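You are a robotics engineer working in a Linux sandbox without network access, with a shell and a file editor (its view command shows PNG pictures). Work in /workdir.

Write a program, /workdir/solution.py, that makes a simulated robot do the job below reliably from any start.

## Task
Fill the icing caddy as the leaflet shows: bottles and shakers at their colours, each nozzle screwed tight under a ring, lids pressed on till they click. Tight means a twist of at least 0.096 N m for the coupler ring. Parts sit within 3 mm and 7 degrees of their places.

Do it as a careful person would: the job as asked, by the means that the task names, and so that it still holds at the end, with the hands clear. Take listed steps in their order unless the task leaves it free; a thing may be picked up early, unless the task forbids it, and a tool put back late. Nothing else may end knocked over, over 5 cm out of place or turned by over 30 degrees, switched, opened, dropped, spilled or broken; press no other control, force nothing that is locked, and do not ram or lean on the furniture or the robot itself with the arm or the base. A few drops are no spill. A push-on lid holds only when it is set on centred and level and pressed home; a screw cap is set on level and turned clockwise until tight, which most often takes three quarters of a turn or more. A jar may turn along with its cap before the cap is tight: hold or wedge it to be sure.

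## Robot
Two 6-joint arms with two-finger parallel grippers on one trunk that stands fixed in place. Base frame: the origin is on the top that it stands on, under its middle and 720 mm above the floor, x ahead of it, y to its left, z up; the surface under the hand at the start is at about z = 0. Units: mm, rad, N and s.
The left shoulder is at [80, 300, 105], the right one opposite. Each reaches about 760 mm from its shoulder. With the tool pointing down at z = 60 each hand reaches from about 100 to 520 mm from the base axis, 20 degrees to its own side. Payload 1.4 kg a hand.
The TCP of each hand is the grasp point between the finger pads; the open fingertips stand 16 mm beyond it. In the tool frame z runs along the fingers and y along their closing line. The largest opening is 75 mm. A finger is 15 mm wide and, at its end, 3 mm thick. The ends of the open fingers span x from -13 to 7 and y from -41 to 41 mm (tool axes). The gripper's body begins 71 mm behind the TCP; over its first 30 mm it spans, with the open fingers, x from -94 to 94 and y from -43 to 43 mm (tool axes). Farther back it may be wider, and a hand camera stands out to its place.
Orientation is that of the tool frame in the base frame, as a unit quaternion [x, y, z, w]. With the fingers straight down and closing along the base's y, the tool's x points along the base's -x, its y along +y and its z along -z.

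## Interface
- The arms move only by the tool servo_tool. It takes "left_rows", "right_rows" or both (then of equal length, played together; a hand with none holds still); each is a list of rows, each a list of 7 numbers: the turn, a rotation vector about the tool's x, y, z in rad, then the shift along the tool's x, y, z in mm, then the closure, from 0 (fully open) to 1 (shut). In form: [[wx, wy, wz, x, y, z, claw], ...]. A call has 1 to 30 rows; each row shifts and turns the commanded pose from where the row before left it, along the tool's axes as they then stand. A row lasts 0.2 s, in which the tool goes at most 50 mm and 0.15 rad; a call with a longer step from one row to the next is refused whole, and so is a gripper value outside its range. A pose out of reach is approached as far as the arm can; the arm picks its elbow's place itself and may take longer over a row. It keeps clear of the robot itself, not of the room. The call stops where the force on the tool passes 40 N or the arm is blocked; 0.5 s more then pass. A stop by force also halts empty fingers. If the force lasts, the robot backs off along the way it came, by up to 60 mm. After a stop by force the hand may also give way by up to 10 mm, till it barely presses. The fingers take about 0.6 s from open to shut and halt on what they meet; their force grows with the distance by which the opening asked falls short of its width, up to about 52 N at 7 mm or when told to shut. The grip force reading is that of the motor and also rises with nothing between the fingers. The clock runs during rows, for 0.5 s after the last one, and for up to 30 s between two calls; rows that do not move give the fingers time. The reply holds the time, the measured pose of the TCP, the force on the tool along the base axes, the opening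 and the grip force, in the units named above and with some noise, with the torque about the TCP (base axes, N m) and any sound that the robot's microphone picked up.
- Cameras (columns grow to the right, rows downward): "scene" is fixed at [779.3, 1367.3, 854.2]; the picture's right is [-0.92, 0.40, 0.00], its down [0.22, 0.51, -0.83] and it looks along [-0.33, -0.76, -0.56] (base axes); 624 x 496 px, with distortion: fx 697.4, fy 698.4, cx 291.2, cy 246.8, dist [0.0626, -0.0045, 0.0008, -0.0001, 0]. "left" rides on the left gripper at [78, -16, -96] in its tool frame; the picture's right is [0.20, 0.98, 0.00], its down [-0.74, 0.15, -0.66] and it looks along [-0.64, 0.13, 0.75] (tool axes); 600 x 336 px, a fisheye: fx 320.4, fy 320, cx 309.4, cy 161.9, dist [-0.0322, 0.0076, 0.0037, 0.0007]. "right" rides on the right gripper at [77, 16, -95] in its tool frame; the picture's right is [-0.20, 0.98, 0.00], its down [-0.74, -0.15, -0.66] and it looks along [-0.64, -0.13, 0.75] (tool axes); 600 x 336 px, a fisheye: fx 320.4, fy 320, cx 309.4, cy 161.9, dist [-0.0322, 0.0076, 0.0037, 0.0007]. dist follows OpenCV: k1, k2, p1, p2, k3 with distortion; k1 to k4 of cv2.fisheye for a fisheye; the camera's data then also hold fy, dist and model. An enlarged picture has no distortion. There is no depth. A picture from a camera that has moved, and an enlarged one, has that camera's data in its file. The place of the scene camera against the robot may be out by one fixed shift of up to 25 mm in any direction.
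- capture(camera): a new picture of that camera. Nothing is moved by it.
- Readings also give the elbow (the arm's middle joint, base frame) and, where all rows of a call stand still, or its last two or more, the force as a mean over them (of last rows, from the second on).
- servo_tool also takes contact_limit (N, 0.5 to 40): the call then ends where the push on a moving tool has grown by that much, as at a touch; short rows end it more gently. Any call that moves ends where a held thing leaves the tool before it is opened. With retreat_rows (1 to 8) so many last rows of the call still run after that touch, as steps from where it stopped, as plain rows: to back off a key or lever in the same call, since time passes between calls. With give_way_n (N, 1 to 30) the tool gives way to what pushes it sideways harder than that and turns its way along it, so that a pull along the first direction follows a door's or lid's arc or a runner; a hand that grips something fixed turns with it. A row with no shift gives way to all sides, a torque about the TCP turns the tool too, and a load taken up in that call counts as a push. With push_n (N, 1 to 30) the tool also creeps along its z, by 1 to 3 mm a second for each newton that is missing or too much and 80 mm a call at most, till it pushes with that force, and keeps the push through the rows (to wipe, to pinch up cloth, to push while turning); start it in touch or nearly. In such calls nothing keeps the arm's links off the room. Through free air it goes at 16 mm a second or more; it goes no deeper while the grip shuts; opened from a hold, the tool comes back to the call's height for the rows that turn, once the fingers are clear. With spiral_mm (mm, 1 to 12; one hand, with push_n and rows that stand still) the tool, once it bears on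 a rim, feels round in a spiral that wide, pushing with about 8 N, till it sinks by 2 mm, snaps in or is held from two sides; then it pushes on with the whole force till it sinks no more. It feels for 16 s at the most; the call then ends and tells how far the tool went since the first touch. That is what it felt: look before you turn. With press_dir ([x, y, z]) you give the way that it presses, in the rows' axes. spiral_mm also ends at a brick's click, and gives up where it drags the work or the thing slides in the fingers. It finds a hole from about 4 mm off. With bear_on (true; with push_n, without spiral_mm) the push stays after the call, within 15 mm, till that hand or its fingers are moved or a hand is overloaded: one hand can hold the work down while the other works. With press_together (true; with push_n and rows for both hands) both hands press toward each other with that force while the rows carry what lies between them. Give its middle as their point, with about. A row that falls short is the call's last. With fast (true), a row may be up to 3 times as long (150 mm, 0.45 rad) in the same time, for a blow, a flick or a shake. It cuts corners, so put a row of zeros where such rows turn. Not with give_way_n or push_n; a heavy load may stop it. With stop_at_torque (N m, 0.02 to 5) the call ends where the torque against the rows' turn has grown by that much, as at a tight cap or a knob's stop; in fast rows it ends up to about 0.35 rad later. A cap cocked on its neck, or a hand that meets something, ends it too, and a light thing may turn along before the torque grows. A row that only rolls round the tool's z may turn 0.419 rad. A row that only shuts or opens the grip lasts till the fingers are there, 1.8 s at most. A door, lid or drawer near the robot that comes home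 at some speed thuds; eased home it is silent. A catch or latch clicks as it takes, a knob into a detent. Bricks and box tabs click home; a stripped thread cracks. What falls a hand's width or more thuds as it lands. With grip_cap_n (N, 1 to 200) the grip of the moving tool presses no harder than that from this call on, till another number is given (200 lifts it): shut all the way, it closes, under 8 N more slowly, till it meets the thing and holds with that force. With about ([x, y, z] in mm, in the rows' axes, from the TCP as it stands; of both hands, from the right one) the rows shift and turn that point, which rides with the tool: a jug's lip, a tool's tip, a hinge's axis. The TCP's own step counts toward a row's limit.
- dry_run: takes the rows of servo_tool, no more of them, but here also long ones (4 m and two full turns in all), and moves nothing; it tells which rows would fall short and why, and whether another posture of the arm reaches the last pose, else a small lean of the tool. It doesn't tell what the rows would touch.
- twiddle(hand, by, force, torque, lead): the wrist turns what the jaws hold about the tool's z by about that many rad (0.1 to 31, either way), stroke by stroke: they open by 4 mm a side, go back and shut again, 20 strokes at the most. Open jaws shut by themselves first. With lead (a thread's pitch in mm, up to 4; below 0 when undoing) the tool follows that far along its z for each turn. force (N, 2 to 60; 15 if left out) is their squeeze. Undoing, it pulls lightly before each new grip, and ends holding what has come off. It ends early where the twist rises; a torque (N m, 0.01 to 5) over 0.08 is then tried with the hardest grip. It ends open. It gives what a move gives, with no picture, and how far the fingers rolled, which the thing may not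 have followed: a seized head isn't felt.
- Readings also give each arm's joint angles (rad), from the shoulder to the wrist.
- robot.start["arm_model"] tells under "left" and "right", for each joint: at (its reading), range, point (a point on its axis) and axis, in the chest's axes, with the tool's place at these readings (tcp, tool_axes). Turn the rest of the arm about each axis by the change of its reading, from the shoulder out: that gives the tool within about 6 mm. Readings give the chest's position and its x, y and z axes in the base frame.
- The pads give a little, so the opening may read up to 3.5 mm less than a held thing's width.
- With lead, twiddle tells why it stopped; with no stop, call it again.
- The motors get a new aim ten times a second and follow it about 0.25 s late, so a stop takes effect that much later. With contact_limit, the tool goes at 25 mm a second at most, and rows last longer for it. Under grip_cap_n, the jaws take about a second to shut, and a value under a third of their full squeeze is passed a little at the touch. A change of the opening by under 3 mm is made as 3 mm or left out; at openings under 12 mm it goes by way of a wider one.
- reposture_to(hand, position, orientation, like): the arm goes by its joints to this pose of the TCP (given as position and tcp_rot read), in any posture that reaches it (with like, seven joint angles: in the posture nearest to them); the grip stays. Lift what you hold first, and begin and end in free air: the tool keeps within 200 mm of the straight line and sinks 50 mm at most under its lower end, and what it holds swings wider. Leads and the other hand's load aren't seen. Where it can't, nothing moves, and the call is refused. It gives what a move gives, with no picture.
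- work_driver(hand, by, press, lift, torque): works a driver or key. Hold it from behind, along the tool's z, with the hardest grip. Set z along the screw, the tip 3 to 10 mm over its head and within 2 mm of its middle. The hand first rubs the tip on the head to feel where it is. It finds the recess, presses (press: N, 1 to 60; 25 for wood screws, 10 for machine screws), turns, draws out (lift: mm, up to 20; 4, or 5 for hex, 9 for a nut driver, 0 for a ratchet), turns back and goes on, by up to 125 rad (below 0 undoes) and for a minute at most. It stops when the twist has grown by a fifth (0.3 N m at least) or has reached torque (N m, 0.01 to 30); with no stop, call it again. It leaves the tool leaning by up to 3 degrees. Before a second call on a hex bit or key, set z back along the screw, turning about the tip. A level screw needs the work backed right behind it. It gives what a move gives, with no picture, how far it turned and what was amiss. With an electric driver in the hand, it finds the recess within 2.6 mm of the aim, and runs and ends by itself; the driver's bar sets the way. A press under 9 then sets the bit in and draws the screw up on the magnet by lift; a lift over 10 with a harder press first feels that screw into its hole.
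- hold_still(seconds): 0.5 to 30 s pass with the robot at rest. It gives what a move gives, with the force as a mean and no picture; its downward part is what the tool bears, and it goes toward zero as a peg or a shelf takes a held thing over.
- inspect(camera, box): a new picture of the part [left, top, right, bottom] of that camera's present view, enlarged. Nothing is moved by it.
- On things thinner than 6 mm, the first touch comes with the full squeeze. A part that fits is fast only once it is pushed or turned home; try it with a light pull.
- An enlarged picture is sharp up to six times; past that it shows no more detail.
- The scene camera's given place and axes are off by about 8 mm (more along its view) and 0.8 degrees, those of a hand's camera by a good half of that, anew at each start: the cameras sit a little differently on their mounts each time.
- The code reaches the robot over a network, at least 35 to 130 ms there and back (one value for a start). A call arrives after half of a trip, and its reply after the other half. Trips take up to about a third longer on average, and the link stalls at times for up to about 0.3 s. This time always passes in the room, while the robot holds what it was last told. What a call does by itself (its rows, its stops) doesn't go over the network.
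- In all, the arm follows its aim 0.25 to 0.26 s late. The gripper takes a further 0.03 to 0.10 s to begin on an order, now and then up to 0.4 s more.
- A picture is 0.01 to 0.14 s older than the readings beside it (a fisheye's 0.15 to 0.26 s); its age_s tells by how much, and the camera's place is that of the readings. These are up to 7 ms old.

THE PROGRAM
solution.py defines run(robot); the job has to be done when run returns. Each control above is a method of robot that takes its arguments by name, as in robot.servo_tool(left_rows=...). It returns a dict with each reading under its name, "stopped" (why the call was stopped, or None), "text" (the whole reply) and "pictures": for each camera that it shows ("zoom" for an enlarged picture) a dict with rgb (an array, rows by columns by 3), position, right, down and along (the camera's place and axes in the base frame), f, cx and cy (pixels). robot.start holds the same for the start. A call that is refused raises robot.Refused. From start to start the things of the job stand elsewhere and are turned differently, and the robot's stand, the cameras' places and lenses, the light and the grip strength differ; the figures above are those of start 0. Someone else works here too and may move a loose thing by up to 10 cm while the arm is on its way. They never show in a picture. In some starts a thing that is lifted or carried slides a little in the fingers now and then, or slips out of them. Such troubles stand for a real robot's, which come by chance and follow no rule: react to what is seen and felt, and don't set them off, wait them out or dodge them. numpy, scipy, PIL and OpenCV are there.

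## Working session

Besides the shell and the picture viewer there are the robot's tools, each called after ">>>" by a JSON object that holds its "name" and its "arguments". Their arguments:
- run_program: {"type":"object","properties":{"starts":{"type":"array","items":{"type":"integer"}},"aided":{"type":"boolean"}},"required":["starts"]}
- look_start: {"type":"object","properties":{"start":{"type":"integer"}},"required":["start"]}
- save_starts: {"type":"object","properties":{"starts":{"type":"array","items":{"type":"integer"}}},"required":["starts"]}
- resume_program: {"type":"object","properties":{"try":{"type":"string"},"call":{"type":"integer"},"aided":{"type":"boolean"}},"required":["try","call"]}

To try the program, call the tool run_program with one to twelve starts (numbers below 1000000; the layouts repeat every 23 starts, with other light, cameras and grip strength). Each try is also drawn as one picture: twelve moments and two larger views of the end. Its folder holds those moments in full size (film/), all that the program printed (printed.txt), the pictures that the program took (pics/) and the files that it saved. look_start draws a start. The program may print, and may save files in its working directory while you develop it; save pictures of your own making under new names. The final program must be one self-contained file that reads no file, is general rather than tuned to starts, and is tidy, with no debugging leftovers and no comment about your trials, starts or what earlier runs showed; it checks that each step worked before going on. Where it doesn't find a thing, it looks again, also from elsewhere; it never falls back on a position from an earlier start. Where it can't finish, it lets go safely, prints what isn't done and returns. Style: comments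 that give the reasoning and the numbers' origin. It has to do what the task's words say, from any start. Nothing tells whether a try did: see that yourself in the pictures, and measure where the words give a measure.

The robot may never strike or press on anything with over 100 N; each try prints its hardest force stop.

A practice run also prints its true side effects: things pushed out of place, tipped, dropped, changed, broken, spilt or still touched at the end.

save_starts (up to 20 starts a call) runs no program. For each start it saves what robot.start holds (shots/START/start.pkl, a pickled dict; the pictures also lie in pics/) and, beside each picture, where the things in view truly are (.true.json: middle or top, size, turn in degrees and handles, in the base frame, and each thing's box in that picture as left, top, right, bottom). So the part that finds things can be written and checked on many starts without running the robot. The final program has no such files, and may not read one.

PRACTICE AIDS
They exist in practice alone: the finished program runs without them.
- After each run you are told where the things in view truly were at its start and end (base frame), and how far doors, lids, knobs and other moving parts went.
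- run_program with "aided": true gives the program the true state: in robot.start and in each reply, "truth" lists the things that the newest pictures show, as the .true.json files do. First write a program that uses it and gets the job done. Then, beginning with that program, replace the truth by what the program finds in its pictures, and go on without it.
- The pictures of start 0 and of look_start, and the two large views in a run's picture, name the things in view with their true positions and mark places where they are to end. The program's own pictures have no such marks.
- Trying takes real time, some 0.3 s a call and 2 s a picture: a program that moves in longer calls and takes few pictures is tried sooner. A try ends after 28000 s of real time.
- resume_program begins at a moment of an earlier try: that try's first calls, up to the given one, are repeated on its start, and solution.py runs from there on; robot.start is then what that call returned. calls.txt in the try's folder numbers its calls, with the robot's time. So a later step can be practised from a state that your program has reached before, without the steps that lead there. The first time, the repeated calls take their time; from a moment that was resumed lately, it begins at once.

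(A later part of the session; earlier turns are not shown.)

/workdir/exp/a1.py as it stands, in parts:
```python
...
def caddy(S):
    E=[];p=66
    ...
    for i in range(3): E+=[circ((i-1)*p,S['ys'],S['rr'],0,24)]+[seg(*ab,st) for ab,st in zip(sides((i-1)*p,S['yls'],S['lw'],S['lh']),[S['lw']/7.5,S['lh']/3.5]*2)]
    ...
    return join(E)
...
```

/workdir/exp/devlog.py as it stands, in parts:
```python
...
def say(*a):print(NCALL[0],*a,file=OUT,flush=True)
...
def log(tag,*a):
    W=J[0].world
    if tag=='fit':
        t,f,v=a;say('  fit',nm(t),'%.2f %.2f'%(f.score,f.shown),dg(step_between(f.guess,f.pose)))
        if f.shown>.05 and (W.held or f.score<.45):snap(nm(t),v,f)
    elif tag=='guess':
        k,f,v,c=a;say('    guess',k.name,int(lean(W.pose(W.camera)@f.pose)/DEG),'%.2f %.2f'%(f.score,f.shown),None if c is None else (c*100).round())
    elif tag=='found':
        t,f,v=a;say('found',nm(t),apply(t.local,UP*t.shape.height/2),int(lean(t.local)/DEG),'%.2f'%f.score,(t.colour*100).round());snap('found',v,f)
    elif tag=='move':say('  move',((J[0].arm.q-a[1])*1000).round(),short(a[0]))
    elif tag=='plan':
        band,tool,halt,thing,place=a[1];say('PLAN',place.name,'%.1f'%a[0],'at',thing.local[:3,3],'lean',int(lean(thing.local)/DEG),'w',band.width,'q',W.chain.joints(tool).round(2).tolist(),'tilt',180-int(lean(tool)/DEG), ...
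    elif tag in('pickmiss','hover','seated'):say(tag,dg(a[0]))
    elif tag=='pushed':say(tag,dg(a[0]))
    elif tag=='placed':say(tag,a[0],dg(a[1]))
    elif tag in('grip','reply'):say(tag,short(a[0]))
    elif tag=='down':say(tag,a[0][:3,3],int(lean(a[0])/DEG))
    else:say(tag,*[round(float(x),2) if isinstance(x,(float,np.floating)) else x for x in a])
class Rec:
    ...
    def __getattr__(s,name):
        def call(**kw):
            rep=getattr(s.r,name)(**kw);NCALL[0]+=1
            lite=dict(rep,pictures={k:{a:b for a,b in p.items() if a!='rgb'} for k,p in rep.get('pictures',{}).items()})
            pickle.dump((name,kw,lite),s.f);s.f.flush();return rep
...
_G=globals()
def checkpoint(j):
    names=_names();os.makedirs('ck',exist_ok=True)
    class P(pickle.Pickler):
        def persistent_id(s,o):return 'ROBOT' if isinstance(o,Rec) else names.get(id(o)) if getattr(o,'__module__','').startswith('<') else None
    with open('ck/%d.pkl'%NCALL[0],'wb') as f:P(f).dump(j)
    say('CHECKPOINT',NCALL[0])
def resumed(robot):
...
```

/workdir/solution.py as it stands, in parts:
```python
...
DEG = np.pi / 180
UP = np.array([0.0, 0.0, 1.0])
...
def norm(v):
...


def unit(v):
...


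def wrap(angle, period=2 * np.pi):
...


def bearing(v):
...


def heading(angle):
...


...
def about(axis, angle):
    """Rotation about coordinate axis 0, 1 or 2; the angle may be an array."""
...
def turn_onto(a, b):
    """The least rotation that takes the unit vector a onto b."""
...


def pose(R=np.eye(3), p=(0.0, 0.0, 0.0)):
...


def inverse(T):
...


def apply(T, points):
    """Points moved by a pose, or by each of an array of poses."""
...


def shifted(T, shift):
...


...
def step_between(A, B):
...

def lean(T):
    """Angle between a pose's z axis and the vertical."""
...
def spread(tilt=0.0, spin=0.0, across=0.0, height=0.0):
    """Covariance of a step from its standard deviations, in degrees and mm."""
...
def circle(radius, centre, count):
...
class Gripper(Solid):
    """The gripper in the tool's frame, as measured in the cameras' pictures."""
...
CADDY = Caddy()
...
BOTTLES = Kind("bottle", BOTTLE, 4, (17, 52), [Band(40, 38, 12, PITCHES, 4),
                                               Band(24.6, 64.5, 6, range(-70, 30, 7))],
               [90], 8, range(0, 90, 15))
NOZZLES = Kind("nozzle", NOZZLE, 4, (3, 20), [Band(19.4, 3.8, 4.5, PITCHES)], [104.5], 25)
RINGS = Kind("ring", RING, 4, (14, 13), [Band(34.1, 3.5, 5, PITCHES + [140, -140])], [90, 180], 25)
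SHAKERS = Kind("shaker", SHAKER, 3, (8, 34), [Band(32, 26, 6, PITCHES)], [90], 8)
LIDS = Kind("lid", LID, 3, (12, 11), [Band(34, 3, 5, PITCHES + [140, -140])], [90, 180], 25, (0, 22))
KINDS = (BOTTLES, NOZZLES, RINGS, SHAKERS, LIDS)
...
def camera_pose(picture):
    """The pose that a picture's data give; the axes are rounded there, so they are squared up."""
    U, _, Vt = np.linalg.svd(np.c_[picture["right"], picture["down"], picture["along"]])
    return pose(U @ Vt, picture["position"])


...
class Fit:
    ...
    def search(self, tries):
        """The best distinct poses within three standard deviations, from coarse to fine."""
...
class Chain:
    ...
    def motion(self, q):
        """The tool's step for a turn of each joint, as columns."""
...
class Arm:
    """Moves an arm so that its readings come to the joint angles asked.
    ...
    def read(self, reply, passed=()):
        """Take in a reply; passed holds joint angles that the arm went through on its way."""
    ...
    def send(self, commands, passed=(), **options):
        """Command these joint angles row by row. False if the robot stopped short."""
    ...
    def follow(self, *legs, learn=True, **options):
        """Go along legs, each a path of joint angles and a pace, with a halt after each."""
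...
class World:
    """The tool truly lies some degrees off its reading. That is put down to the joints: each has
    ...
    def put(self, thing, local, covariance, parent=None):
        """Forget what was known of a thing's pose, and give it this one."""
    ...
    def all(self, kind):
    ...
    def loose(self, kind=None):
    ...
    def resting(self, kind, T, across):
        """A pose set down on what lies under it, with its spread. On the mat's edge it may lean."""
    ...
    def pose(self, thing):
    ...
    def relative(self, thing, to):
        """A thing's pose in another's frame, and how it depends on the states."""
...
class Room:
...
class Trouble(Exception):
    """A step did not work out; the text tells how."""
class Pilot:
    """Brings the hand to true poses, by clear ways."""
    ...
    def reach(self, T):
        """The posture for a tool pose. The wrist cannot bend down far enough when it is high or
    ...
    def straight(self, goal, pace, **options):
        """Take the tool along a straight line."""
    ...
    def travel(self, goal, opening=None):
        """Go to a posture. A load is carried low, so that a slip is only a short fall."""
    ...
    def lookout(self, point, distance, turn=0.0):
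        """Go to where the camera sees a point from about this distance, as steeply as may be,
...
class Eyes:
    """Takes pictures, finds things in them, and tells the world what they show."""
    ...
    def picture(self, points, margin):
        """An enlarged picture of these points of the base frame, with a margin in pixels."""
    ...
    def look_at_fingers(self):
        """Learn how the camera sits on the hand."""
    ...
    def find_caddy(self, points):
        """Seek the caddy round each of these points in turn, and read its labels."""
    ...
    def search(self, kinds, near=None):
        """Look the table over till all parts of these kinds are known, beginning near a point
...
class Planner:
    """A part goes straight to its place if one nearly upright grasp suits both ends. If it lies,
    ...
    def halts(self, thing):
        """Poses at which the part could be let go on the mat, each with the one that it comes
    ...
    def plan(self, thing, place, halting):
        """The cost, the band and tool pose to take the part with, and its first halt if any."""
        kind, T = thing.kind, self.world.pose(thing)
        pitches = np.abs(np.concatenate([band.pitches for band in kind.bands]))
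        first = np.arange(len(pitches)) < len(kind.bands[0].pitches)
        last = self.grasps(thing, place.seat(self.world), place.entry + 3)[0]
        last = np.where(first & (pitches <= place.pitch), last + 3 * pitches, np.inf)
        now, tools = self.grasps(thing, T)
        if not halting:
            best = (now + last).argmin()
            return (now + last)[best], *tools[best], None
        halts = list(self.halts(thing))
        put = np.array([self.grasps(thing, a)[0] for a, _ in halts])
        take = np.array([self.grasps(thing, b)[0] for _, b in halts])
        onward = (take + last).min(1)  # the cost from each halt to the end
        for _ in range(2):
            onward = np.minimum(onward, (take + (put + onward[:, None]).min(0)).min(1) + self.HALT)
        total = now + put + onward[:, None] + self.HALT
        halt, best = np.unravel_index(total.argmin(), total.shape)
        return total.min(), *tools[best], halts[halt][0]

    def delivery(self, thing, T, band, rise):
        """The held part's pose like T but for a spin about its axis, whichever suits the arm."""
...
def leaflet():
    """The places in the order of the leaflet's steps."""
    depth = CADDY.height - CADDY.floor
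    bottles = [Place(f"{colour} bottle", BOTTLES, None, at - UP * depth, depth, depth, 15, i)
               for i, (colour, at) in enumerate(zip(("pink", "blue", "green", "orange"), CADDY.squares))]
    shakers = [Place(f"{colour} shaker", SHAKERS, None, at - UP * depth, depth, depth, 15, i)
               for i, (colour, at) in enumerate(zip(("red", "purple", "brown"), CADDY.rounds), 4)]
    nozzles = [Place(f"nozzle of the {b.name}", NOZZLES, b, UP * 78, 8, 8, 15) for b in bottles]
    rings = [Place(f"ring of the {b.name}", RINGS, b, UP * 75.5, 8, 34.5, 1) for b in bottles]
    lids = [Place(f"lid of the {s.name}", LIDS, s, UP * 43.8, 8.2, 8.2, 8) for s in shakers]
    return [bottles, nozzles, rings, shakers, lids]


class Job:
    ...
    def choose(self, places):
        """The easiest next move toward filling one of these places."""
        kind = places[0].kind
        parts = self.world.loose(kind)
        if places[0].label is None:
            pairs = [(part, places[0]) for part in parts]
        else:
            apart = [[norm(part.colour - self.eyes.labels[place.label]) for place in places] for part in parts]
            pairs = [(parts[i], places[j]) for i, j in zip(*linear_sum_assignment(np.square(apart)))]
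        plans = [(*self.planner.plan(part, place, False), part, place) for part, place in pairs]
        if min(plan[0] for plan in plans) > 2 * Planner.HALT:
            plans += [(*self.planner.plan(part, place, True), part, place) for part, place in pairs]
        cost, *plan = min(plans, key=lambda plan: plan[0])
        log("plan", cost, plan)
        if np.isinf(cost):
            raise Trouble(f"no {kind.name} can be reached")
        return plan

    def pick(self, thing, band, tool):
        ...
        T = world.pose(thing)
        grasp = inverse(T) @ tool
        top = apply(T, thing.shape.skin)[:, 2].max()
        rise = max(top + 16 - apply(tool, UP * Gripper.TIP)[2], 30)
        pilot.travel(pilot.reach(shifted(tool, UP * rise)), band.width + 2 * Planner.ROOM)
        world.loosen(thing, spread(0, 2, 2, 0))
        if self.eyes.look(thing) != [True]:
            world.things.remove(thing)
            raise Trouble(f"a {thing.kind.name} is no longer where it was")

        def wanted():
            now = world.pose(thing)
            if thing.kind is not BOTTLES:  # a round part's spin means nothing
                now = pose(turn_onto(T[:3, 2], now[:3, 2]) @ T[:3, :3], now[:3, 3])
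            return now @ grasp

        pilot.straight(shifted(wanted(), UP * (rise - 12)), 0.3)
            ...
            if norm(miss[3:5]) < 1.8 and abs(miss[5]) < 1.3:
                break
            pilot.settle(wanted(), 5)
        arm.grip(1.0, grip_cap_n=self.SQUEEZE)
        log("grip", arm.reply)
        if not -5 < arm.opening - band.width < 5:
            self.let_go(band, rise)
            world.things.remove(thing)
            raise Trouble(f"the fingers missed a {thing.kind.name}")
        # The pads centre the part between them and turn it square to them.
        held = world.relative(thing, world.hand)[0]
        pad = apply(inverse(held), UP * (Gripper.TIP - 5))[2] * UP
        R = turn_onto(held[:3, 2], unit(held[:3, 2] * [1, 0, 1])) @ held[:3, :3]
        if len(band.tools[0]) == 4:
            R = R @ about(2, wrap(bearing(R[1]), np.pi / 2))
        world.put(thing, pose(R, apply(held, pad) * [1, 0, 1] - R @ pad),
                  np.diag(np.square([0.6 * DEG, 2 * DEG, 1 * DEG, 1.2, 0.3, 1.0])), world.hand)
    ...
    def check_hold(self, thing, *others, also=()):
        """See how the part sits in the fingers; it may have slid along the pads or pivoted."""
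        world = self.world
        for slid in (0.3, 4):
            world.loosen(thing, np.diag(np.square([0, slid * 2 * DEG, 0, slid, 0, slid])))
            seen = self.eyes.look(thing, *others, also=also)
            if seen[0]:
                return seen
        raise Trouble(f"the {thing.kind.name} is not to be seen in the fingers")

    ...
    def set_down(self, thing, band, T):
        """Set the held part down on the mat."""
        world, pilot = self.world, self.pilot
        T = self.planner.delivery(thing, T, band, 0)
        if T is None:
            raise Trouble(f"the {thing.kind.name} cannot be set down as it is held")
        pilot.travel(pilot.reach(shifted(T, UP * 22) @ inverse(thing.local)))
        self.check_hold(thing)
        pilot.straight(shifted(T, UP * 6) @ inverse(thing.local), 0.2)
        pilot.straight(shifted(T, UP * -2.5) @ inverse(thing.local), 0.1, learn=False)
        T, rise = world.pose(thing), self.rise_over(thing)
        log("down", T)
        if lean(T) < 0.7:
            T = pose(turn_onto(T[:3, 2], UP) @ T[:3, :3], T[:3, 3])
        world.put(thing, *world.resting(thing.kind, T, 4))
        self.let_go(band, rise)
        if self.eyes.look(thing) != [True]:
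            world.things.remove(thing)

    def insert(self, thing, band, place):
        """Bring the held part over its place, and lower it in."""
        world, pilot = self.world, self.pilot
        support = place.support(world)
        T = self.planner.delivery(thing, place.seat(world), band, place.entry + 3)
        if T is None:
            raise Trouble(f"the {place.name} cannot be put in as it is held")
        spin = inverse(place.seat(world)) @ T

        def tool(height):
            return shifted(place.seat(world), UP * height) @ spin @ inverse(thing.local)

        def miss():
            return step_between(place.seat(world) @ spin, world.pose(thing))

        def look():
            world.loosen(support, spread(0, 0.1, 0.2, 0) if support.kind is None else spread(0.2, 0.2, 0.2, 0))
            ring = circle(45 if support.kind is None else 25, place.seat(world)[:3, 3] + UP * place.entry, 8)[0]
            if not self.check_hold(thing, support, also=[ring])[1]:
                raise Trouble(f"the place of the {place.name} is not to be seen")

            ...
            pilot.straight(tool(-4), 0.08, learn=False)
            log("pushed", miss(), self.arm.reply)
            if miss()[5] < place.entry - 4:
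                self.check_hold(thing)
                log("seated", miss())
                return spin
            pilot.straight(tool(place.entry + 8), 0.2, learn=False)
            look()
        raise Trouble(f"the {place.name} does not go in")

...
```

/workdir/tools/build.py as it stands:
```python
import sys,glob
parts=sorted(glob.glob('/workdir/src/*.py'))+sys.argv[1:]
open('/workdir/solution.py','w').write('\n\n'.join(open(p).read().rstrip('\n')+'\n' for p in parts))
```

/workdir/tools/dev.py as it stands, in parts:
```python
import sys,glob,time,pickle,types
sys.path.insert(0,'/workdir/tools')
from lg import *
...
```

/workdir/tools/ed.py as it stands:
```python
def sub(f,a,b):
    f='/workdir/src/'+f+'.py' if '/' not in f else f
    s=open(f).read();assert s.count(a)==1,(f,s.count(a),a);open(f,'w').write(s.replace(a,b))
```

```bash
cd /workdir
python3 - <<'E'
import sys;sys.path.insert(0,'/workdir/tools')
from ed import sub
sub('d_arm','''    BACKLASH = np.array([0.3, 0.3, 0.3, 0.5, 0.5, 1.2]) * DEG  # travel that takes up the play
''','''    BACKLASH = np.array([0.3, 0.3, 0.3, 0.5, 0.5, 1.2]) * DEG  # travel that takes up the play
    STIFFNESS = np.array([80, 80, 80, 10, 10, 10])  # N m per rad, from the force readings
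''')
sub('d_arm','''        self.q = None
        self.read(robot.start)
        self.command = self.tool
''','''        self.q = None
        self.read(robot.start)
        self.command, self.adrift = self.tool, False
''')
sub('d_arm','''        rows = []
        for T in self.chain.tool(np.clip(''','''        rows = []
        if self.adrift:
            self.take_over()
        for T in self.chain.tool(np.clip(''')
sub('d_arm','''        if reply["stopped"]:
            self.command = self.tool
        return not reply["stopped"]
''','''        self.adrift |= bool(reply["stopped"])
        return not reply["stopped"]

    def take_over(self):
        """Rows count from the robot's last command. Once the robot has moved by itself that is
        not known, so it is set anew, to where the tool stands."""
        self.command = self.tool
        with contextlib.suppress(self.robot.Refused):
            self.read(self.robot.reposture_to(
                hand=self.side, position=self.tool[:3, 3].tolist(),
                orientation=Rotation.from_matrix(self.tool[:3, :3]).as_quat().tolist(),
                like=self.reply[self.side + "_joint angles"]))
            self.adrift = False
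''')
sub('a_geometry','import itertools\n','import contextlib\nimport itertools\n')
sub('d_arm','''        if arrived and learn:
''','''        if arrived and learn:
            self.adrift |= np.abs(here - self.q).max() > 0.06  # far more than friction explains
''')
sub('d_arm','''    def grip(self, closure, **options):''','''    def push(self, force):
        """Command each joint as far past where it stands as it takes to exert this force (N)."""
        turn = self.chain.motion(self.q)[3:].T @ force / 1000 / self.STIFFNESS
        return self.send([self.q + self.offset + turn] * 3)

    def twiddle(self, **options):
        self.read(self.robot.twiddle(hand=self.side, **options))
        self.closure, self.adrift = 1 - min(self.opening / self.OPEN, 1), True
        return self.reply

    def grip(self, closure, **options):''')
sub('e_world','''        self.caddy = self.mat = self.held = None
''','''        self.caddy = self.mat = self.held = None
        self.lost = None  # where a part was last known that has gone missing
''')
sub('e_world','''    def loosen(self''','''    def lose(self, thing):
        self.lost = self.middle(thing) * [1, 1, 0]
        self.things.remove(thing)
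        if thing is self.held:
            self.held = None

    def loosen(self''')
sub('ef_pilot','''            self.world.held = None
            self.world.things.remove(held)
''','''            self.world.lose(held)
''')
sub('ef_pilot','''    def settle(self''','''    def rise(self, height, pace=0.3):
        return self.straight(shifted(self.world.pose(self.world.hand), UP * height), pace)

    def settle(self''')
sub('f_eyes','MAT.half[1] + 60','MAT.half[1] + 15')
E
cat > src/h_job.py <<'E'
# ---------------------------------------------------------------------------------------------
# The job
# ---------------------------------------------------------------------------------------------
class Place:
    """Where a part is set on: at a point of the caddy, or of the part in the place under it.

    entry is how far above that seat the part could catch on a rim, clear how far above it the
    part passes over everything there, and sink how much farther it is screwed or pressed down.
    """

    def __init__(self, name, kind, under, at, entry, clear=0.0, sink=0.0, label=None):
        self.name, self.kind, self.under, self.at = name, kind, under, at
        self.entry, self.clear, self.sink, self.label = entry, max(entry, clear), sink, label
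        self.part, self.done = None, False

    def support(self, world):
        return self.under.part if self.under else world.caddy

    def seat(self, world):
        return world.pose(self.support(world)) @ pose(p=self.at)

    def surroundings(self, world):
        """Points round the place, enough for a picture to show what the place belongs to."""
        return circle(25 if self.under else 45, apply(self.seat(world), UP * self.entry), 8)[0]

    def filled(self):
        """Whether the part is where it is to end, by the task's 3 mm and 7 degrees."""
        return norm(self.part.local[:3, 3] - self.at + UP * self.sink) < 3 and lean(self.part.local) < 7 * DEG


def leaflet():
    """The places, step by step as the leaflet has them. The heights follow from the parts'
    shapes; those at which a ring meets its thread and a lid its catch were measured."""
    depth = CADDY.height - CADDY.floor
    bottles = [Place(f"{colour} bottle", BOTTLES, None, at - UP * depth, depth, label=i)
               for i, (colour, at) in enumerate(zip(("pink", "blue", "green", "orange"), CADDY.squares))]
    shakers = [Place(f"{colour} shaker", SHAKERS, None, at - UP * depth, depth, label=i)
               for i, (colour, at) in enumerate(zip(("red", "purple", "brown"), CADDY.rounds), 4)]
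    nozzles = [Place(f"nozzle of the {b.name}", NOZZLES, b, UP * 78, 8) for b in bottles]
    rings = [Place(f"ring of the {b.name}", RINGS, b, UP * 75.5, 8, clear=34.5, sink=7) for b in bottles]
    lids = [Place(f"lid of the {s.name}", LIDS, s, UP * 45.5, 6.5, sink=1) for s in shakers]
    return [bottles, nozzles, rings, shakers, lids]


class Hand:
    """What the hand does with a part."""

    SQUEEZE = 25  # N: holds any part well, and is half of what the fingers can do
    TWIST = 0.16  # N m: the 0.096 asked for, and a margin for the friction in the reading
    THREAD = 2.3  # mm a turn: a ring sinks by 7 mm in three turns

    def __init__(self, eyes, planner):
        self.eyes, self.planner, self.pilot = eyes, planner, eyes.pilot
        self.world, self.arm = eyes.world, eyes.world.arm
        self.band = None  # by which the last part was taken

    def line_up(self, thing, wanted):
        """Check that the open fingers stand round a part as wanted() has it, and mend that.
        The pads are 12 mm wide, and their tips stand some 3 mm over a flange or the table."""
        world = self.world
        for _ in range(3):
            world.loosen(thing, spread(0, 0, 0.5, 0.7))
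            if self.eyes.look(thing) == [False]:
                return False
            miss = step_between(wanted(), world.pose(world.hand))
            log("pickmiss", miss)
            if norm(miss[3:5]) < 2.2 and abs(miss[5]) < 1.5:
                break
            self.pilot.settle(wanted(), 5)
        return True

    def pick(self, thing, band, tool):
        world, pilot, arm = self.world, self.pilot, self.arm
        self.band, planned, rise = band, world.pose(thing), self.rise_over(thing, tool)

        def wanted():
            T = world.pose(thing)
            if thing.kind is not BOTTLES:  # a round part's spin means nothing
                T = pose(turn_onto(planned[:3, 2], T[:3, 2]) @ planned[:3, :3], T[:3, 3])
            return T @ inverse(planned) @ tool

        pilot.travel(pilot.reach(shifted(tool, UP * rise)), band.width + 2 * Planner.ROOM)
        world.loosen(thing, spread(0, 2, 2, 0))
        there = self.eyes.look(thing) == [True]
        if there:
            pilot.straight(shifted(wanted(), UP * (rise - 12)), 0.3)
            pilot.straight(wanted(), 0.2)
        if not (there and self.line_up(thing, wanted)):
            world.lose(thing)
            raise Trouble(f"a {thing.kind.name} is no longer where it was")
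        arm.grip(1.0, grip_cap_n=self.SQUEEZE)
        log("grip", arm.reply)
        if abs(arm.opening - band.width) > 5:
            self.let_go()
            world.lose(thing)
            raise Trouble(f"the fingers missed a {thing.kind.name}")
        # The pads centre the part between them and turn it square to them.
        held = world.relative(thing, world.hand)[0]
        pad = apply(inverse(held), UP * (Gripper.TIP - 5))[2] * UP
        R = turn_onto(held[:3, 2], unit(held[:3, 2] * [1, 0, 1])) @ held[:3, :3]
        if len(band.tools[0]) == 4:
            R = R @ about(2, wrap(bearing(R[1]), np.pi / 2))
        world.put(thing, pose(R, apply(held, pad) * [1, 0, 1] - R @ pad),
                  np.diag(np.square([0.6 * DEG, 2 * DEG, 1 * DEG, 1.2, 0.3, 1.0])), world.hand)
        world.held = thing
        pilot.rise(20, 0.25)
        self.check_hold()

    def check_hold(self, *others, also=()):
        """See how the part sits in the fingers; it may have slid along the pads or pivoted.
        Tells whether the other things were seen in the same picture."""
        thing = self.world.held
        for slid in (0.3, 4):
            self.world.loosen(thing, np.diag(np.square([0, slid * 2 * DEG, 0, slid, 0, slid])))
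            held, *seen = self.eyes.look(thing, *others, also=also)
            if held:
                return all(seen)
        raise Trouble(f"the {thing.kind.name} is not to be seen in the fingers")

    def let_go(self):
        """Ease the push, and open."""
        self.arm.push(UP * 0)
        self.world.held = None
        self.arm.grip(1 - (self.band.width + 2 * Planner.ROOM) / Arm.OPEN)

    def rise_over(self, thing, tool):
        """How far a tool has to rise for its fingertips to be well clear of a part."""
        top = apply(self.world.pose(thing), thing.shape.skin)[:, 2].max()
        return max(top + 15 - apply(tool, UP * Gripper.TIP)[2], 28)

    def set_down(self, T):
        """Set the held part down on the mat, in a pose like T."""
        world, pilot, thing = self.world, self.pilot, self.world.held
        T = self.planner.delivery(thing, T, self.band, 0)
        if T is None:
            raise Trouble(f"the {thing.kind.name} cannot be set down as it is held")
        pilot.travel(pilot.reach(shifted(T, UP * 22) @ inverse(thing.local)))
        with contextlib.suppress(Trouble):
            self.check_hold()
        pilot.straight(shifted(T, UP * 6) @ inverse(thing.local), 0.2)
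        pilot.straight(shifted(T, UP * -2.5) @ inverse(thing.local), 0.1, learn=False)
        T, rise = world.pose(thing), self.rise_over(thing, world.pose(world.hand))
        log("down", T)
        if lean(T) < 0.7:
            T = pose(turn_onto(T[:3, 2], UP) @ T[:3, :3], T[:3, 3])
        world.put(thing, *world.resting(thing.kind, T, 4))
        self.let_go()
        pilot.rise(rise)
        if self.eyes.look(thing) != [True]:
            world.lose(thing)

    def insert(self, place):
        """Bring the held part over its place, and lower it in. Chamfers and the soft arm
        forgive about 2 mm; the last look has to show it well within that."""
        world, pilot, thing = self.world, self.pilot, self.world.held
        support = place.support(world)
        T = self.planner.delivery(thing, place.seat(world), self.band, place.entry + 3)
        if T is None:
            raise Trouble(f"the {place.name} cannot be put in as it is held")
        spin = inverse(place.seat(world)) @ T

        def tool(height):
            return shifted(place.seat(world), UP * height) @ spin @ inverse(thing.local)

        def miss():
            return step_between(place.seat(world) @ spin, world.pose(thing))

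        def look():
            world.loosen(support, spread(0.2 * bool(place.under), 0.1, 0.2, 0))
            if not self.check_hold(support, also=[place.surroundings(world)]):
                raise Trouble(f"the place of the {place.name} is not to be seen")

        pilot.travel(pilot.reach(tool(place.clear + 16)))
        look()
        if place.clear > place.entry:
            pilot.straight(tool(place.clear + 3), 0.2)
            pilot.straight(tool(place.entry + 14), 0.15)
        for _ in range(4):
            for _ in range(4):
                pilot.settle(tool(place.entry + 5), 5)
                look()
                log("hover", miss())
                if norm(miss()[3:5]) < 1.3:
                    break
            pilot.straight(tool(-4), 0.08, learn=False)
            self.check_hold()
            log("pushed", miss(), self.arm.reply)
            if miss()[5] < 3.2:
                return spin
            pilot.straight(tool(place.entry + 8), 0.2, learn=False)
            look()
        raise Trouble(f"the {place.name} does not go in")

    def press(self):
        """Press the held lid on, harder and harder till it clicks. The task gives 30 N at most."""
        self.arm.grip(1.0, grip_cap_n=200)
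        for force in (14, 19, 23, 27, 33):
            self.arm.push(-UP * force)
            log("reply", self.arm.reply)
            if any(sound in str(self.arm.reply.get("heard")) for sound in ("snap", "click")):
                return True
        return False

    def screw(self, place):
        """Turn a ring that is on its thread till the twist is there twice running."""
        world, ring, stops = self.world, place.part, 0
        for _ in range(6):
            grasp = self.band.tools[0, 0]  # straight from above, at the roll that the hand has
            way = bearing(world.relative(world.hand, ring)[0][:3, 0]) - bearing(grasp[:3, 0])

            def wanted():
                return pose(world.pose(ring.parent)[:3, :3], world.pose(ring)[:3, 3]) \
                    @ pose(about(2, way + bearing(ring.local[:3, 0]))) @ grasp

            self.pilot.straight(wanted(), 0.2)
            self.line_up(ring, wanted)
            left = max(ring.local[2, 3] - place.at[2] + place.sink, 0) / self.THREAD * 2 * np.pi
            reply = self.arm.twiddle(by=min(left + 6, 26), torque=self.TWIST, lead=self.THREAD)
            log("reply", reply)
            rolled = reply["fingers rolled"]
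            height = max(ring.local[2, 3] - rolled / (2 * np.pi) * self.THREAD, place.at[2] - place.sink)
            world.put(ring, shifted(ring.local, UP * (height - ring.local[2, 3])), spread(1, 1, 0.5, 2), ring.parent)
            self.eyes.look(ring.parent, ring, also=[place.surroundings(world)])
            log("ring", ring.local[:3, 3])
            stops = (stops * (rolled < 0.4) + 1) * ("torque asked for" in str(reply["stopped"]))
            if stops == 2:
                return True
        return False

    def fit(self, place):
        """Put the held part in its place and make it fast."""
        world, thing = self.world, self.world.held
        spin = self.insert(place)
        if place.kind is LIDS and not self.press():
            raise Trouble(f"the {place.name} does not click")
        world.put(thing, pose(p=place.at) @ spin, spread(1.5, 2, 0.8, 1.5), place.support(world))
        place.part = thing
        self.let_go()
        fast = place.kind is not RINGS or self.screw(place)
        self.pilot.rise(self.rise_over(thing, world.pose(world.hand)) + place.clear - place.entry)
        seen = self.eyes.look(place.support(world), thing, also=[place.surroundings(world)])
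        log("placed", seen, step_between(pose(p=place.at - UP * place.sink) @ spin, thing.local))
        if not seen[1]:
            place.part = None
            world.lose(thing)
            raise Trouble(f"the {place.name} did not stay in its place")
        place.done = fast and place.filled()
        if not place.done:
            raise Trouble(f"the {place.name} does not sit right")


class Job:
    def __init__(self, robot):
        scene = robot.start["pictures"]["scene"]
        eye, along = np.array(scene["position"]), np.array(scene["along"])
        middle = eye - along * eye[2] / along[2]  # the scene camera is aimed at the work
        self.arm = Arm(robot, "left" if middle[1] > 0 else "right")
        self.world = World(self.arm, robot.start)
        self.room = Room(self.world, robot.start)
        self.pilot = Pilot(self.world, self.room)
        self.eyes, self.planner = Eyes(robot, self.pilot), Planner(self.pilot)
        self.hand = Hand(self.eyes, self.planner)
        self.steps = leaflet()

    def begin(self):
        arm, base = self.arm, self.arm.chain.base * [1, 1, 0]
        arm.follow(([[arm.q[0], -0.15, 1.5, 1.4, 0, 0]], 1))  # straight up and back from the start
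        self.eyes.look_at_fingers()
        self.eyes.find_caddy([base + 340 * heading(b * DEG) for b in (-25, 0, -55, 30, 60, -85)])
        self.room.unknown = 110
        self.eyes.search(KINDS)
        self.room.unknown = 0

    def choose(self, places):
        """The easiest next move toward filling one of these places."""
        kind = places[0].kind
        parts = self.world.loose(kind)
        if not parts:
            raise Trouble(f"no {kind.name} is to be found")
        if places[0].label is None:
            pairs = [(part, places[0]) for part in parts]
        else:
            apart = [[norm(part.colour - self.eyes.labels[place.label]) for place in places] for part in parts]
            log("colours", np.round(apart, 2).tolist())
            pairs = [(parts[i], places[j]) for i, j in zip(*linear_sum_assignment(np.square(apart)))]
        plans = [(*self.planner.plan(part, place, False), part, place) for part, place in pairs]
        if min(plan[0] for plan in plans) > 2 * Planner.HALT:
            plans += [(*self.planner.plan(part, place, True), part, place) for part, place in pairs]
        cost, *plan = min(plans, key=lambda plan: plan[0])
        log("plan", cost, plan)
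        if np.isinf(cost):
            raise Trouble(f"no {kind.name} can be reached")
        return plan

    def advance(self, places):
        """Move one part on: into its place, or to where it can be taken better."""
        world, kind = self.world, places[0].kind
        if world.lost is not None or not world.loose(kind):
            self.eyes.search([kind], world.lost)
            world.lost = None
        band, tool, halt, thing, place = self.choose(places)
        self.hand.pick(thing, band, tool)
        if halt is None:
            self.hand.fit(place)
        else:
            self.hand.set_down(halt)

    def recover(self):
        """Get clear after a trouble, and put down what is held."""
        world = self.world
        with contextlib.suppress(Trouble):
            self.pilot.rise(45)
        if world.held:
            with contextlib.suppress(Trouble):
                self.hand.set_down(next(self.planner.halts(world.held))[0])

    def complete(self, places):
        for _ in range(6 * len(places)):
            log("checkpoint")
            todo = [p for p in places if not p.part and (not p.under or p.under.done)]
            if not todo:
                return
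            try:
                self.advance(todo)
            except Trouble as trouble:
                print(trouble)
                log("TROUBLE", trouble)
                self.recover()

    def finish(self):
        self.pilot.lookout(self.world.caddy.local[:3, 3], 380)
E
cat > src/i_run.py <<'E'
def run(robot):
    job = Job(robot)
    job.begin()
    for places in job.steps:
        job.complete(places)
    job.finish()
E
python3 - <<'E'
import sys;sys.path.insert(0,'/workdir/tools')
from ed import sub
sub('g_plan','(pitches <= place.pitch)','(pitches < 15 * DEG)')
sub('/workdir/exp/devlog.py',"    if tag=='fit':","    if tag=='checkpoint':checkpoint(J[0])\n    elif tag=='fit':")
E
cat > exp/main.py <<'E'
def run(robot):
    robot=Rec(robot);j=J[0]=resumed(robot)
    try:
        if not j:j=J[0]=Job(robot);j.begin();say('cpu',time.process_time(),{k.name:len(j.world.all(k)) for k in KINDS})
        for places in j.steps:j.complete(places)
        j.finish()
    except Exception:
        say(traceback.format_exc());print('CRASH',traceback.format_exc()[-300:])
    print('undone',[p.name for p in sum(j.steps,[]) if not p.done],'cpu',int(time.process_time()))
E
python3 tools/build.py exp/devlog.py exp/main.py; python3 -m pyflakes solution.py 2>&1 | head
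```

```text
python3.13: No module named pyflakes
```

>>> {"name": "run_program", "arguments": {"starts": [7,8,3,0]}}

```text
start 7: the program ran to its end; ended at 1299 s after 620 calls; force stops 0; side effects: icing lid3 is still touched; picture: runs/022_start7/film.png
truly, at the start (base frame, mm): sprinkle shaker middle [205.0, -30.0, 32.0], turned -90.0 degrees; icing bottle middle [309.0, -145.0, 49.0], turned -118.0 degrees; icing nozzle middle [135.0, -316.0, 16.0], turned -64.0 degrees; icing bottle middle [399.0, -129.0, 49.0], turned 28.0 degrees; icing nozzle middle [61.0, -470.0, 16.0], turned 156.0 degrees; icing bottle middle [264.0, -69.0, 49.0], turned 49.0 degrees; icing nozzle middle [152.0, -528.0, 22.0], turned 54.0 degrees; icing bottle middle [375.0, -60.0, 49.0], turned -90.0 degrees; icing nozzle middle [108.0, -622.0, 16.0], turned 180.0 degrees; sprinkle shaker middle [168.0, -83.0, 32.0], turned -142.0 degrees; sprinkle shaker middle [201.0, -261.0, 32.0], turned -109.0 degrees; coupler ring middle [260.0, -665.0, 14.0], turned -90.0 degrees; coupler ring middle [260.0, -735.0, 14.0], turned -90.0 degrees; coupler ring middle [178.0, -594.0, 14.0], turned -77.0 degrees; coupler ring middle [210.0, -760.0, 14.0], turned 1.0 degrees; shaker lid middle [330.0, -665.0, 13.0], turned -90.0 degrees
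truly, at the end (base frame, mm): sprinkle shaker middle [286.0, -485.0, 38.0], turned 128.0 degrees; icing bottle middle [350.0, -388.0, 55.0], turned 179.0 degrees; icing nozzle middle [349.0, -582.0, 106.0], turned 28.0 degrees; icing bottle middle [350.0, -453.0, 55.0], turned -2.0 degrees; icing nozzle middle [350.0, -452.0, 106.0], turned -78.0 degrees; icing bottle middle [350.0, -517.0, 55.0], turned 0.0 degrees; icing nozzle middle [350.0, -388.0, 106.0], turned 100.0 degrees; icing bottle middle [349.0, -581.0, 55.0], turned 180.0 degrees; icing nozzle middle [351.0, -516.0, 106.0], turned -141.0 degrees; sprinkle shaker middle [286.0, -421.0, 38.0], turned 70.0 degrees; sprinkle shaker middle [286.0, -549.0, 38.0], turned 178.0 degrees; coupler ring middle [350.0, -453.0, 88.0], turned -45.0 degrees; coupler ring middle [350.0, -517.0, 88.0], turned -116.0 degrees; coupler ring middle [350.0, -388.0, 88.0], turned -35.0 degrees; coupler ring middle [349.0, -581.0, 88.0], turned 93.0 degrees; shaker lid middle [286.0, -421.0, 63.0], turned -60.0 degrees
the fingers missed a nozzle
the lid of the purple shaker does not go in
the place of the lid of the purple shaker is not to be seen
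no lid is to be found
no lid is to be found
no lid is to be found
no lid is to be found
no lid is to be found
no lid is to be found
no lid is to be found
no lid is to be found
no lid is to be found
no lid is to be found
no lid is to be found
no lid is to be found
no lid is to be found
no lid is to be found
no lid is to be found
undone ['lid of the purple shaker', 'lid of the brown shaker'] cpu 47

start 8: the program ran to its end; ended at 1534 s after 699 calls; force stops 0; side effects: none; picture: runs/022_start8/film.png
truly, at the start (base frame, mm): sprinkle shaker middle [642.0, 591.0, 32.0], turned 27.0 degrees; icing bottle middle [597.0, 470.0, 49.0], turned -135.0 degrees; icing nozzle middle [379.0, 416.0, 22.0], turned -15.0 degrees; icing bottle middle [673.0, 410.0, 49.0], turned 177.0 degrees; icing nozzle middle [210.0, 350.0, 16.0], turned -123.0 degrees; icing bottle middle [690.0, 546.0, 49.0], turned 30.0 degrees; icing nozzle middle [258.0, 238.0, 22.0], turned 75.0 degrees; icing bottle middle [718.0, 470.0, 49.0], turned -135.0 degrees; icing nozzle middle [164.0, 405.0, 16.0], turned -100.0 degrees; sprinkle shaker middle [470.0, 650.0, 26.0], turned 140.0 degrees; sprinkle shaker middle [466.0, 518.0, 32.0], turned -27.0 degrees; coupler ring middle [209.0, 124.0, 14.0], turned -135.0 degrees; coupler ring middle [159.0, 74.0, 14.0], turned -135.0 degrees; coupler ring middle [178.0, 167.0, 14.0], turned 158.0 degrees; coupler ring middle [119.0, 136.0, 14.0], turned -144.0 degrees; shaker lid middle [260.0, 64.0, 13.0], turned 90.0 degrees
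truly, at the end (base frame, mm): sprinkle shaker middle [356.0, 234.0, 38.0], turned 46.0 degrees; icing bottle middle [468.0, 256.0, 55.0], turned 135.0 degrees; icing nozzle middle [468.0, 256.0, 106.0], turned -37.0 degrees; icing bottle middle [423.0, 210.0, 55.0], turned -136.0 degrees; icing nozzle middle [520.0, 131.0, 18.0], turned -126.0 degrees; icing bottle middle [378.0, 165.0, 55.0], turned 135.0 degrees; icing nozzle middle [351.0, 58.0, 14.0], turned -116.0 degrees; icing bottle middle [332.0, 121.0, 55.0], turned 133.0 degrees; icing nozzle middle [378.0, 166.0, 106.0], turned 142.0 degrees; sprinkle shaker middle [401.0, 280.0, 38.0], turned 63.0 degrees; sprinkle shaker middle [310.0, 189.0, 38.0], turned -87.0 degrees; coupler ring middle [378.0, 165.0, 88.0], turned -100.0 degrees; coupler ring middle [468.0, 256.0, 88.0], turned -62.0 degrees; coupler ring middle [332.0, 121.0, 88.0], turned -146.0 degrees; coupler ring middle [423.0, 210.0, 88.0], turned -34.0 degrees; shaker lid middle [280.0, 258.0, 13.0], turned 1.0 degrees
a nozzle slipped out of the fingers
the place of the lid of the purple shaker is not to be seen
no lid is to be found
no lid is to be found
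no lid is to be found
no lid is to be found
no lid is to be found
no lid is to be found
no lid is to be found
no lid is to be found
no lid is to be found
no lid is to be found
no lid is to be found
no lid is to be found
no lid is to be found
no lid is to be found
no lid is to be found
undone ['lid of the brown shaker'] cpu 53

start 3: the program ran to its end; ended at 1730 s after 1208 calls; force stops 0; side effects: none; picture: runs/022_start3/film.png
truly, at the start (base frame, mm): sprinkle shaker middle [640.0, 554.0, 32.0], turned -113.0 degrees; icing bottle middle [564.0, 402.0, 49.0], turned -70.0 degrees; icing nozzle middle [435.0, 322.0, 22.0], turned 116.0 degrees; icing bottle middle [658.0, 339.0, 49.0], turned -135.0 degrees; icing nozzle middle [341.0, 246.0, 22.0], turned -51.0 degrees; icing bottle middle [670.0, 405.0, 49.0], turned -126.0 degrees; icing nozzle middle [257.0, 256.0, 22.0], turned 112.0 degrees; icing bottle middle [731.0, 433.0, 49.0], turned -58.0 degrees; icing nozzle middle [219.0, 234.0, 19.0], turned -137.0 degrees; sprinkle shaker middle [473.0, 618.0, 26.0], turned 64.0 degrees; sprinkle shaker middle [394.0, 464.0, 16.0], turned -136.0 degrees; coupler ring middle [209.0, 53.0, 14.0], turned -135.0 degrees; coupler ring middle [170.0, -6.0, 14.0], turned 34.0 degrees; coupler ring middle [139.0, 215.0, 8.0], turned -175.0 degrees; coupler ring middle [110.0, 53.0, 14.0], turned -135.0 degrees; shaker lid middle [258.0, 4.0, 13.0], turned -135.0 degrees
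truly, at the end (base frame, mm): sprinkle shaker middle [357.0, 162.0, 38.0], turned -169.0 degrees; icing bottle middle [513.0, 122.0, 26.0], turned -169.0 degrees; icing nozzle middle [563.0, 138.0, 24.0], turned -66.0 degrees; icing bottle middle [425.0, 138.0, 55.0], turned -136.0 degrees; icing nozzle middle [379.0, 93.0, 106.0], turned -37.0 degrees; icing bottle middle [379.0, 93.0, 55.0], turned 134.0 degrees; icing nozzle middle [424.0, 138.0, 106.0], turned -149.0 degrees; icing bottle middle [332.0, 50.0, 55.0], turned -136.0 degrees; icing nozzle middle [333.0, 49.0, 106.0], turned -7.0 degrees; sprinkle shaker middle [403.0, 206.0, 38.0], turned -127.0 degrees; sprinkle shaker middle [311.0, 118.0, 38.0], turned 62.0 degrees; coupler ring middle [209.0, 53.0, 14.0], turned -135.0 degrees; coupler ring middle [448.0, 365.0, 14.0], turned 120.0 degrees; coupler ring middle [139.0, 215.0, 8.0], turned -175.0 degrees; coupler ring middle [547.0, 133.0, 26.0], turned 108.0 degrees; shaker lid middle [357.0, 162.0, 63.0], turned 8.0 degrees
a nozzle is no longer where it was
the ring of the pink bottle did not stay in its place
the place of the ring of the pink bottle is not to be seen
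the place of the ring of the pink bottle is not to be seen
the place of the ring of the pink bottle is not to be seen
the place of the ring of the pink bottle is not to be seen
the place of the ring of the pink bottle is not to be seen
the place of the ring of the pink bottle is not to be seen
the place of the ring of the pink bottle is not to be seen
the place of the ring of the pink bottle is not to be seen
the place of the ring of the pink bottle is not to be seen
the place of the ring of the pink bottle is not to be seen
the place of the ring of the pink bottle is not to be seen
the place of the ring of the pink bottle is not to be seen
the place of the ring of the pink bottle is not to be seen
the place of the ring of the pink bottle is not to be seen
the place of the ring of the pink bottle is not to be seen
the place of the ring of the pink bottle is not to be seen
the place of the ring of the pink bottle is not to be seen
the place of the ring of the pink bottle is not to be seen
the place of the ring of the pink bottle is not to be seen
the place of the ring of the pink bottle is not to be seen
the place of the ring of the pink bottle is not to be seen
the place of the ring of the pink bottle is not to be seen
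the place of the ring of the pink bottle is not to be seen
the red shaker cannot be put in as it is held
the purple shaker cannot be put in as it is held
the brown shaker does not go in
the place of the lid of the purple shaker is not to be seen
the place of the lid of the brown shaker is not to be seen
the place of the lid of the brown shaker is not to be seen
the place of the lid of the brown shaker is not to be seen
undone ['ring of the pink bottle', 'ring of the blue bottle', 'ring of the green bottle', 'ring of the orange bottle'] cpu 84

start 0: the program ran to its end; ended at 2767 s after 2266 calls; force stops 0; side effects: none; picture: runs/022_start0/film.png
truly, at the start (base frame, mm): sprinkle shaker middle [423.0, 673.0, 26.0], turned 99.0 degrees; icing bottle middle [587.0, 429.0, 49.0], turned -18.0 degrees; icing nozzle middle [267.0, 379.0, 16.0], turned 74.0 degrees; icing bottle middle [658.0, 339.0, 49.0], turned -135.0 degrees; icing nozzle middle [160.0, 235.0, 16.0], turned 90.0 degrees; icing bottle middle [634.0, 520.0, 49.0], turned 33.0 degrees; icing nozzle middle [270.0, 233.0, 22.0], turned 160.0 degrees; icing bottle middle [718.0, 400.0, 49.0], turned -135.0 degrees; icing nozzle middle [194.0, 252.0, 8.0], turned -135.0 degrees; sprinkle shaker middle [556.0, 485.0, 32.0], turned 55.0 degrees; sprinkle shaker middle [411.0, 409.0, 32.0], turned -151.0 degrees; coupler ring middle [209.0, 53.0, 14.0], turned -135.0 degrees; coupler ring middle [159.0, 4.0, 14.0], turned -135.0 degrees; coupler ring middle [139.0, 110.0, 14.0], turned 178.0 degrees; coupler ring middle [97.0, 43.0, 14.0], turned -42.0 degrees; shaker lid middle [258.0, 4.0, 13.0], turned -135.0 degrees
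truly, at the end (base frame, mm): sprinkle shaker middle [423.0, 673.0, 26.0], turned 99.0 degrees; icing bottle middle [451.0, 139.0, 55.0], turned -57.0 degrees; icing nozzle middle [397.0, 104.0, 106.0], turned 4.0 degrees; icing bottle middle [397.0, 103.0, 55.0], turned -57.0 degrees; icing nozzle middle [344.0, 68.0, 106.0], turned 21.0 degrees; icing bottle middle [344.0, 68.0, 55.0], turned -58.0 degrees; icing nozzle middle [451.0, 139.0, 106.0], turned 104.0 degrees; icing bottle middle [291.0, 34.0, 55.0], turned 123.0 degrees; icing nozzle middle [194.0, 252.0, 8.0], turned -136.0 degrees; sprinkle shaker middle [556.0, 485.0, 32.0], turned 55.0 degrees; sprinkle shaker middle [405.0, 342.0, 32.0], turned -154.0 degrees; coupler ring middle [209.0, 53.0, 14.0], turned -135.0 degrees; coupler ring middle [491.0, 343.0, 14.0], turned -56.0 degrees; coupler ring middle [451.0, 139.0, 92.0], turned -168.0 degrees; coupler ring middle [97.0, 43.0, 14.0], turned -42.0 degrees; shaker lid middle [251.0, 1.0, 13.0], turned -133.0 degrees
y
a pose is out of reach
a ring is no longer where it was
the ring of the pink bottle does not sit right
a ring is no longer where it was
the arm met something on its way
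the place of the ring of the blue bottle is not to be seen
the place of the ring of the blue bottle is not to be seen
the place of the ring of the blue bottle is not to be seen
the place of the ring of the blue bottle is not to be seen
the place of the ring of the blue bottle is not to be seen
the place of the ring of the blue bottle is not to be seen
the place of the ring of the blue bottle is not to be seen
the place of the ring of the blue bottle is not to be seen
the place of the ring of the blue bottle is not to be seen
the place of the ring of the blue bottle is not to be seen
the place of the ring of the blue bottle is not to be seen
the place of the ring of the blue bottle is not to be seen
the place of the ring of the blue bottle is not to be seen
the place of the ring of the blue bottle is not to be seen
the place of the ring of the blue bottle is not to be seen
the place of the ring of the blue bottle is not to be seen
the place of the ring of the blue bottle is not to be seen
the place of the ring of the blue bottle is not to be seen
the place of the ring of the blue bottle is not to be seen
the place of the ring of the blue bottle is not to be seen
the place of the brown shaker is not to be seen
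the place of the brown shaker is not to be seen
the place of the brown shaker is not to be seen
the place of the brown shaker is not to be seen
the place of the brown shaker is not to be seen
the place of the brown shaker is not to be seen
the place of the brown shaker is not to be seen
the place of the brown shaker is not to be seen
the place of the brown shaker is not to be seen
the place of the brown shaker is not to be seen
the place of the brown shaker is not to be seen
the place of the brown shaker is not to be seen
the place of the brown shaker is not to be seen
the place of the brown shaker is not to be seen
the place of the brown shaker is not to be seen
the place of the brown shaker is not to be seen
the place of the brown shaker is not to be seen
the place of the brown shaker is not to be seen
undone ['nozzle of the orange bottle', 'ring of the pink bottle', 'ring of the blue bottle', 'ring of the green bottle', 'ring of the orange bottle', 'red shaker', 'purple shaker', 'brown shaker', 'lid of the red shaker', 'lid of the purple shaker', 'lid of the brown shaker'] cpu 302
```

```bash
cd /workdir; cat > tools/L.sh <<'E'
#!/bin/bash
# L.sh RUN from to [filter-out]
awk -v a=$2 -v b=$3 '$1>=a && $1<=b' /workdir/runs/$1/log.txt | grep -v -E "${4:-ZZZ}" | sed -E 's/ +/ /g; s/\[ /[/g; s/, /,/g' | cut -c1-${W:-140}
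E
chmod +x tools/L.sh; grep -E 'TROUBLE|PLAN|cpu' runs/022_start7/log.txt | cut -c1-60 | head -28 | tr '\n' ';'; echo; tools/L.sh 022_start7 0 9999 | grep -E 'strokes|^[0-9]+ ring' | sed -E 's/F \[.*gf//'
```

```text
71 cpu 19.163650653 {'bottle': 4, 'nozzle': 4, 'ring': 4, 's;71 PLAN pink bottle 0.8 at [ 315.3 -146.1    6. ] lean 0 w 4;90 PLAN green bottle 1.0 at [270.8 -69.4   6. ] lean 0 w 40 ;110 PLAN blue bottle 1.3 at [ 406.6 -130.1    6. ] lean 0 w ;136 PLAN orange bottle 1.5 at [384.4 -63.2   6. ] lean 0 w 4;158 PLAN nozzle of the pink bottle 2.8 at [ 158.6 -530.7    ;178 PLAN nozzle of the blue bottle 2.8 at [  68.  -469.7   -;200 PLAN nozzle of the green bottle 3.0 at [ 117.  -621.9   ;224 PLAN nozzle of the orange bottle 19.4 at [ 142.6 -316.9 ;241 TROUBLE the fingers missed a nozzle;247 PLAN nozzle of the orange bottle 14.0 at [ 139.9 -319.1 ;270 PLAN nozzle of the orange bottle 3.4 at [ 381.  -234.1  ;290 PLAN ring of the pink bottle 1.6 at [ 185.2 -596.7    5.;332 PLAN ring of the blue bottle 1.8 at [ 267.5 -667.2    6.;369 PLAN ring of the green bottle 2.3 at [ 267.8 -737.3    6;404 PLAN ring of the orange bottle 4.5 at [ 217.6 -763.6    ;449 PLAN purple shaker 3.5 at [211.6 -29.2   6. ] lean 0 w 3;468 PLAN red shaker 3.5 at [173.5 -82.    3.4] lean 0 w 32 q;493 PLAN brown shaker 3.6 at [ 207.7 -261.5    6. ] lean 0 w;513 PLAN lid of the red shaker 2.1 at [ 337.  -666.5    6. ];541 PLAN lid of the purple shaker 2.8 at [ 349.  -727.4    6;586 TROUBLE the lid of the purple shaker does not go in;587 PLAN lid of the purple shaker 3.0 at [ 432.2 -637.9    6;602 TROUBLE the place of the lid of the purple shaker is not;603 TROUBLE no lid is to be found;604 TROUBLE no lid is to be found;605 TROUBLE no lid is to be found;606 TROUBLE no lid is to be found;
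313 reply t 426.9  0.0 fingers rolled: 17.279 | strokes: 7
314 ring [-0.1 0.4 69.9]
324 ring [0.1 0.1 68.7]
329 ring [0.1 0.4 68. ]
355 reply t 597.2  0.0 fingers rolled: 17.453 | strokes: 7
356 ring [-0.1 0.2 69.7]
361 ring [-0.1 -0.1 69.7]
366 ring [0.1 0.1 69.4]
390 reply t 754.6  0.2 fingers rolled: 12.776 | strokes: 7
391 ring [-0.2 -0.2 71. ]
396 ring [-0.1 -0. 69.5]
401 ring [0.2 0. 69.4]
425 reply t 921.5  0.1 fingers rolled: 4.904 | strokes: 6
426 ring [0.1 -0.2 73.9]
430 reply t 928.8  13.9 the arm has no room for the strokes fingers rolled: 0.0 | stroke
431 ring [0.1 -0.4 74. ]
435 reply t 995.4  0.1 fingers rolled: 6.283 | strokes: 6
436 ring [-0. -0.3 71.7]
441 ring [-0.4 -0.2 69.1]
446 ring [-0.2 -0.3 69. ]
```

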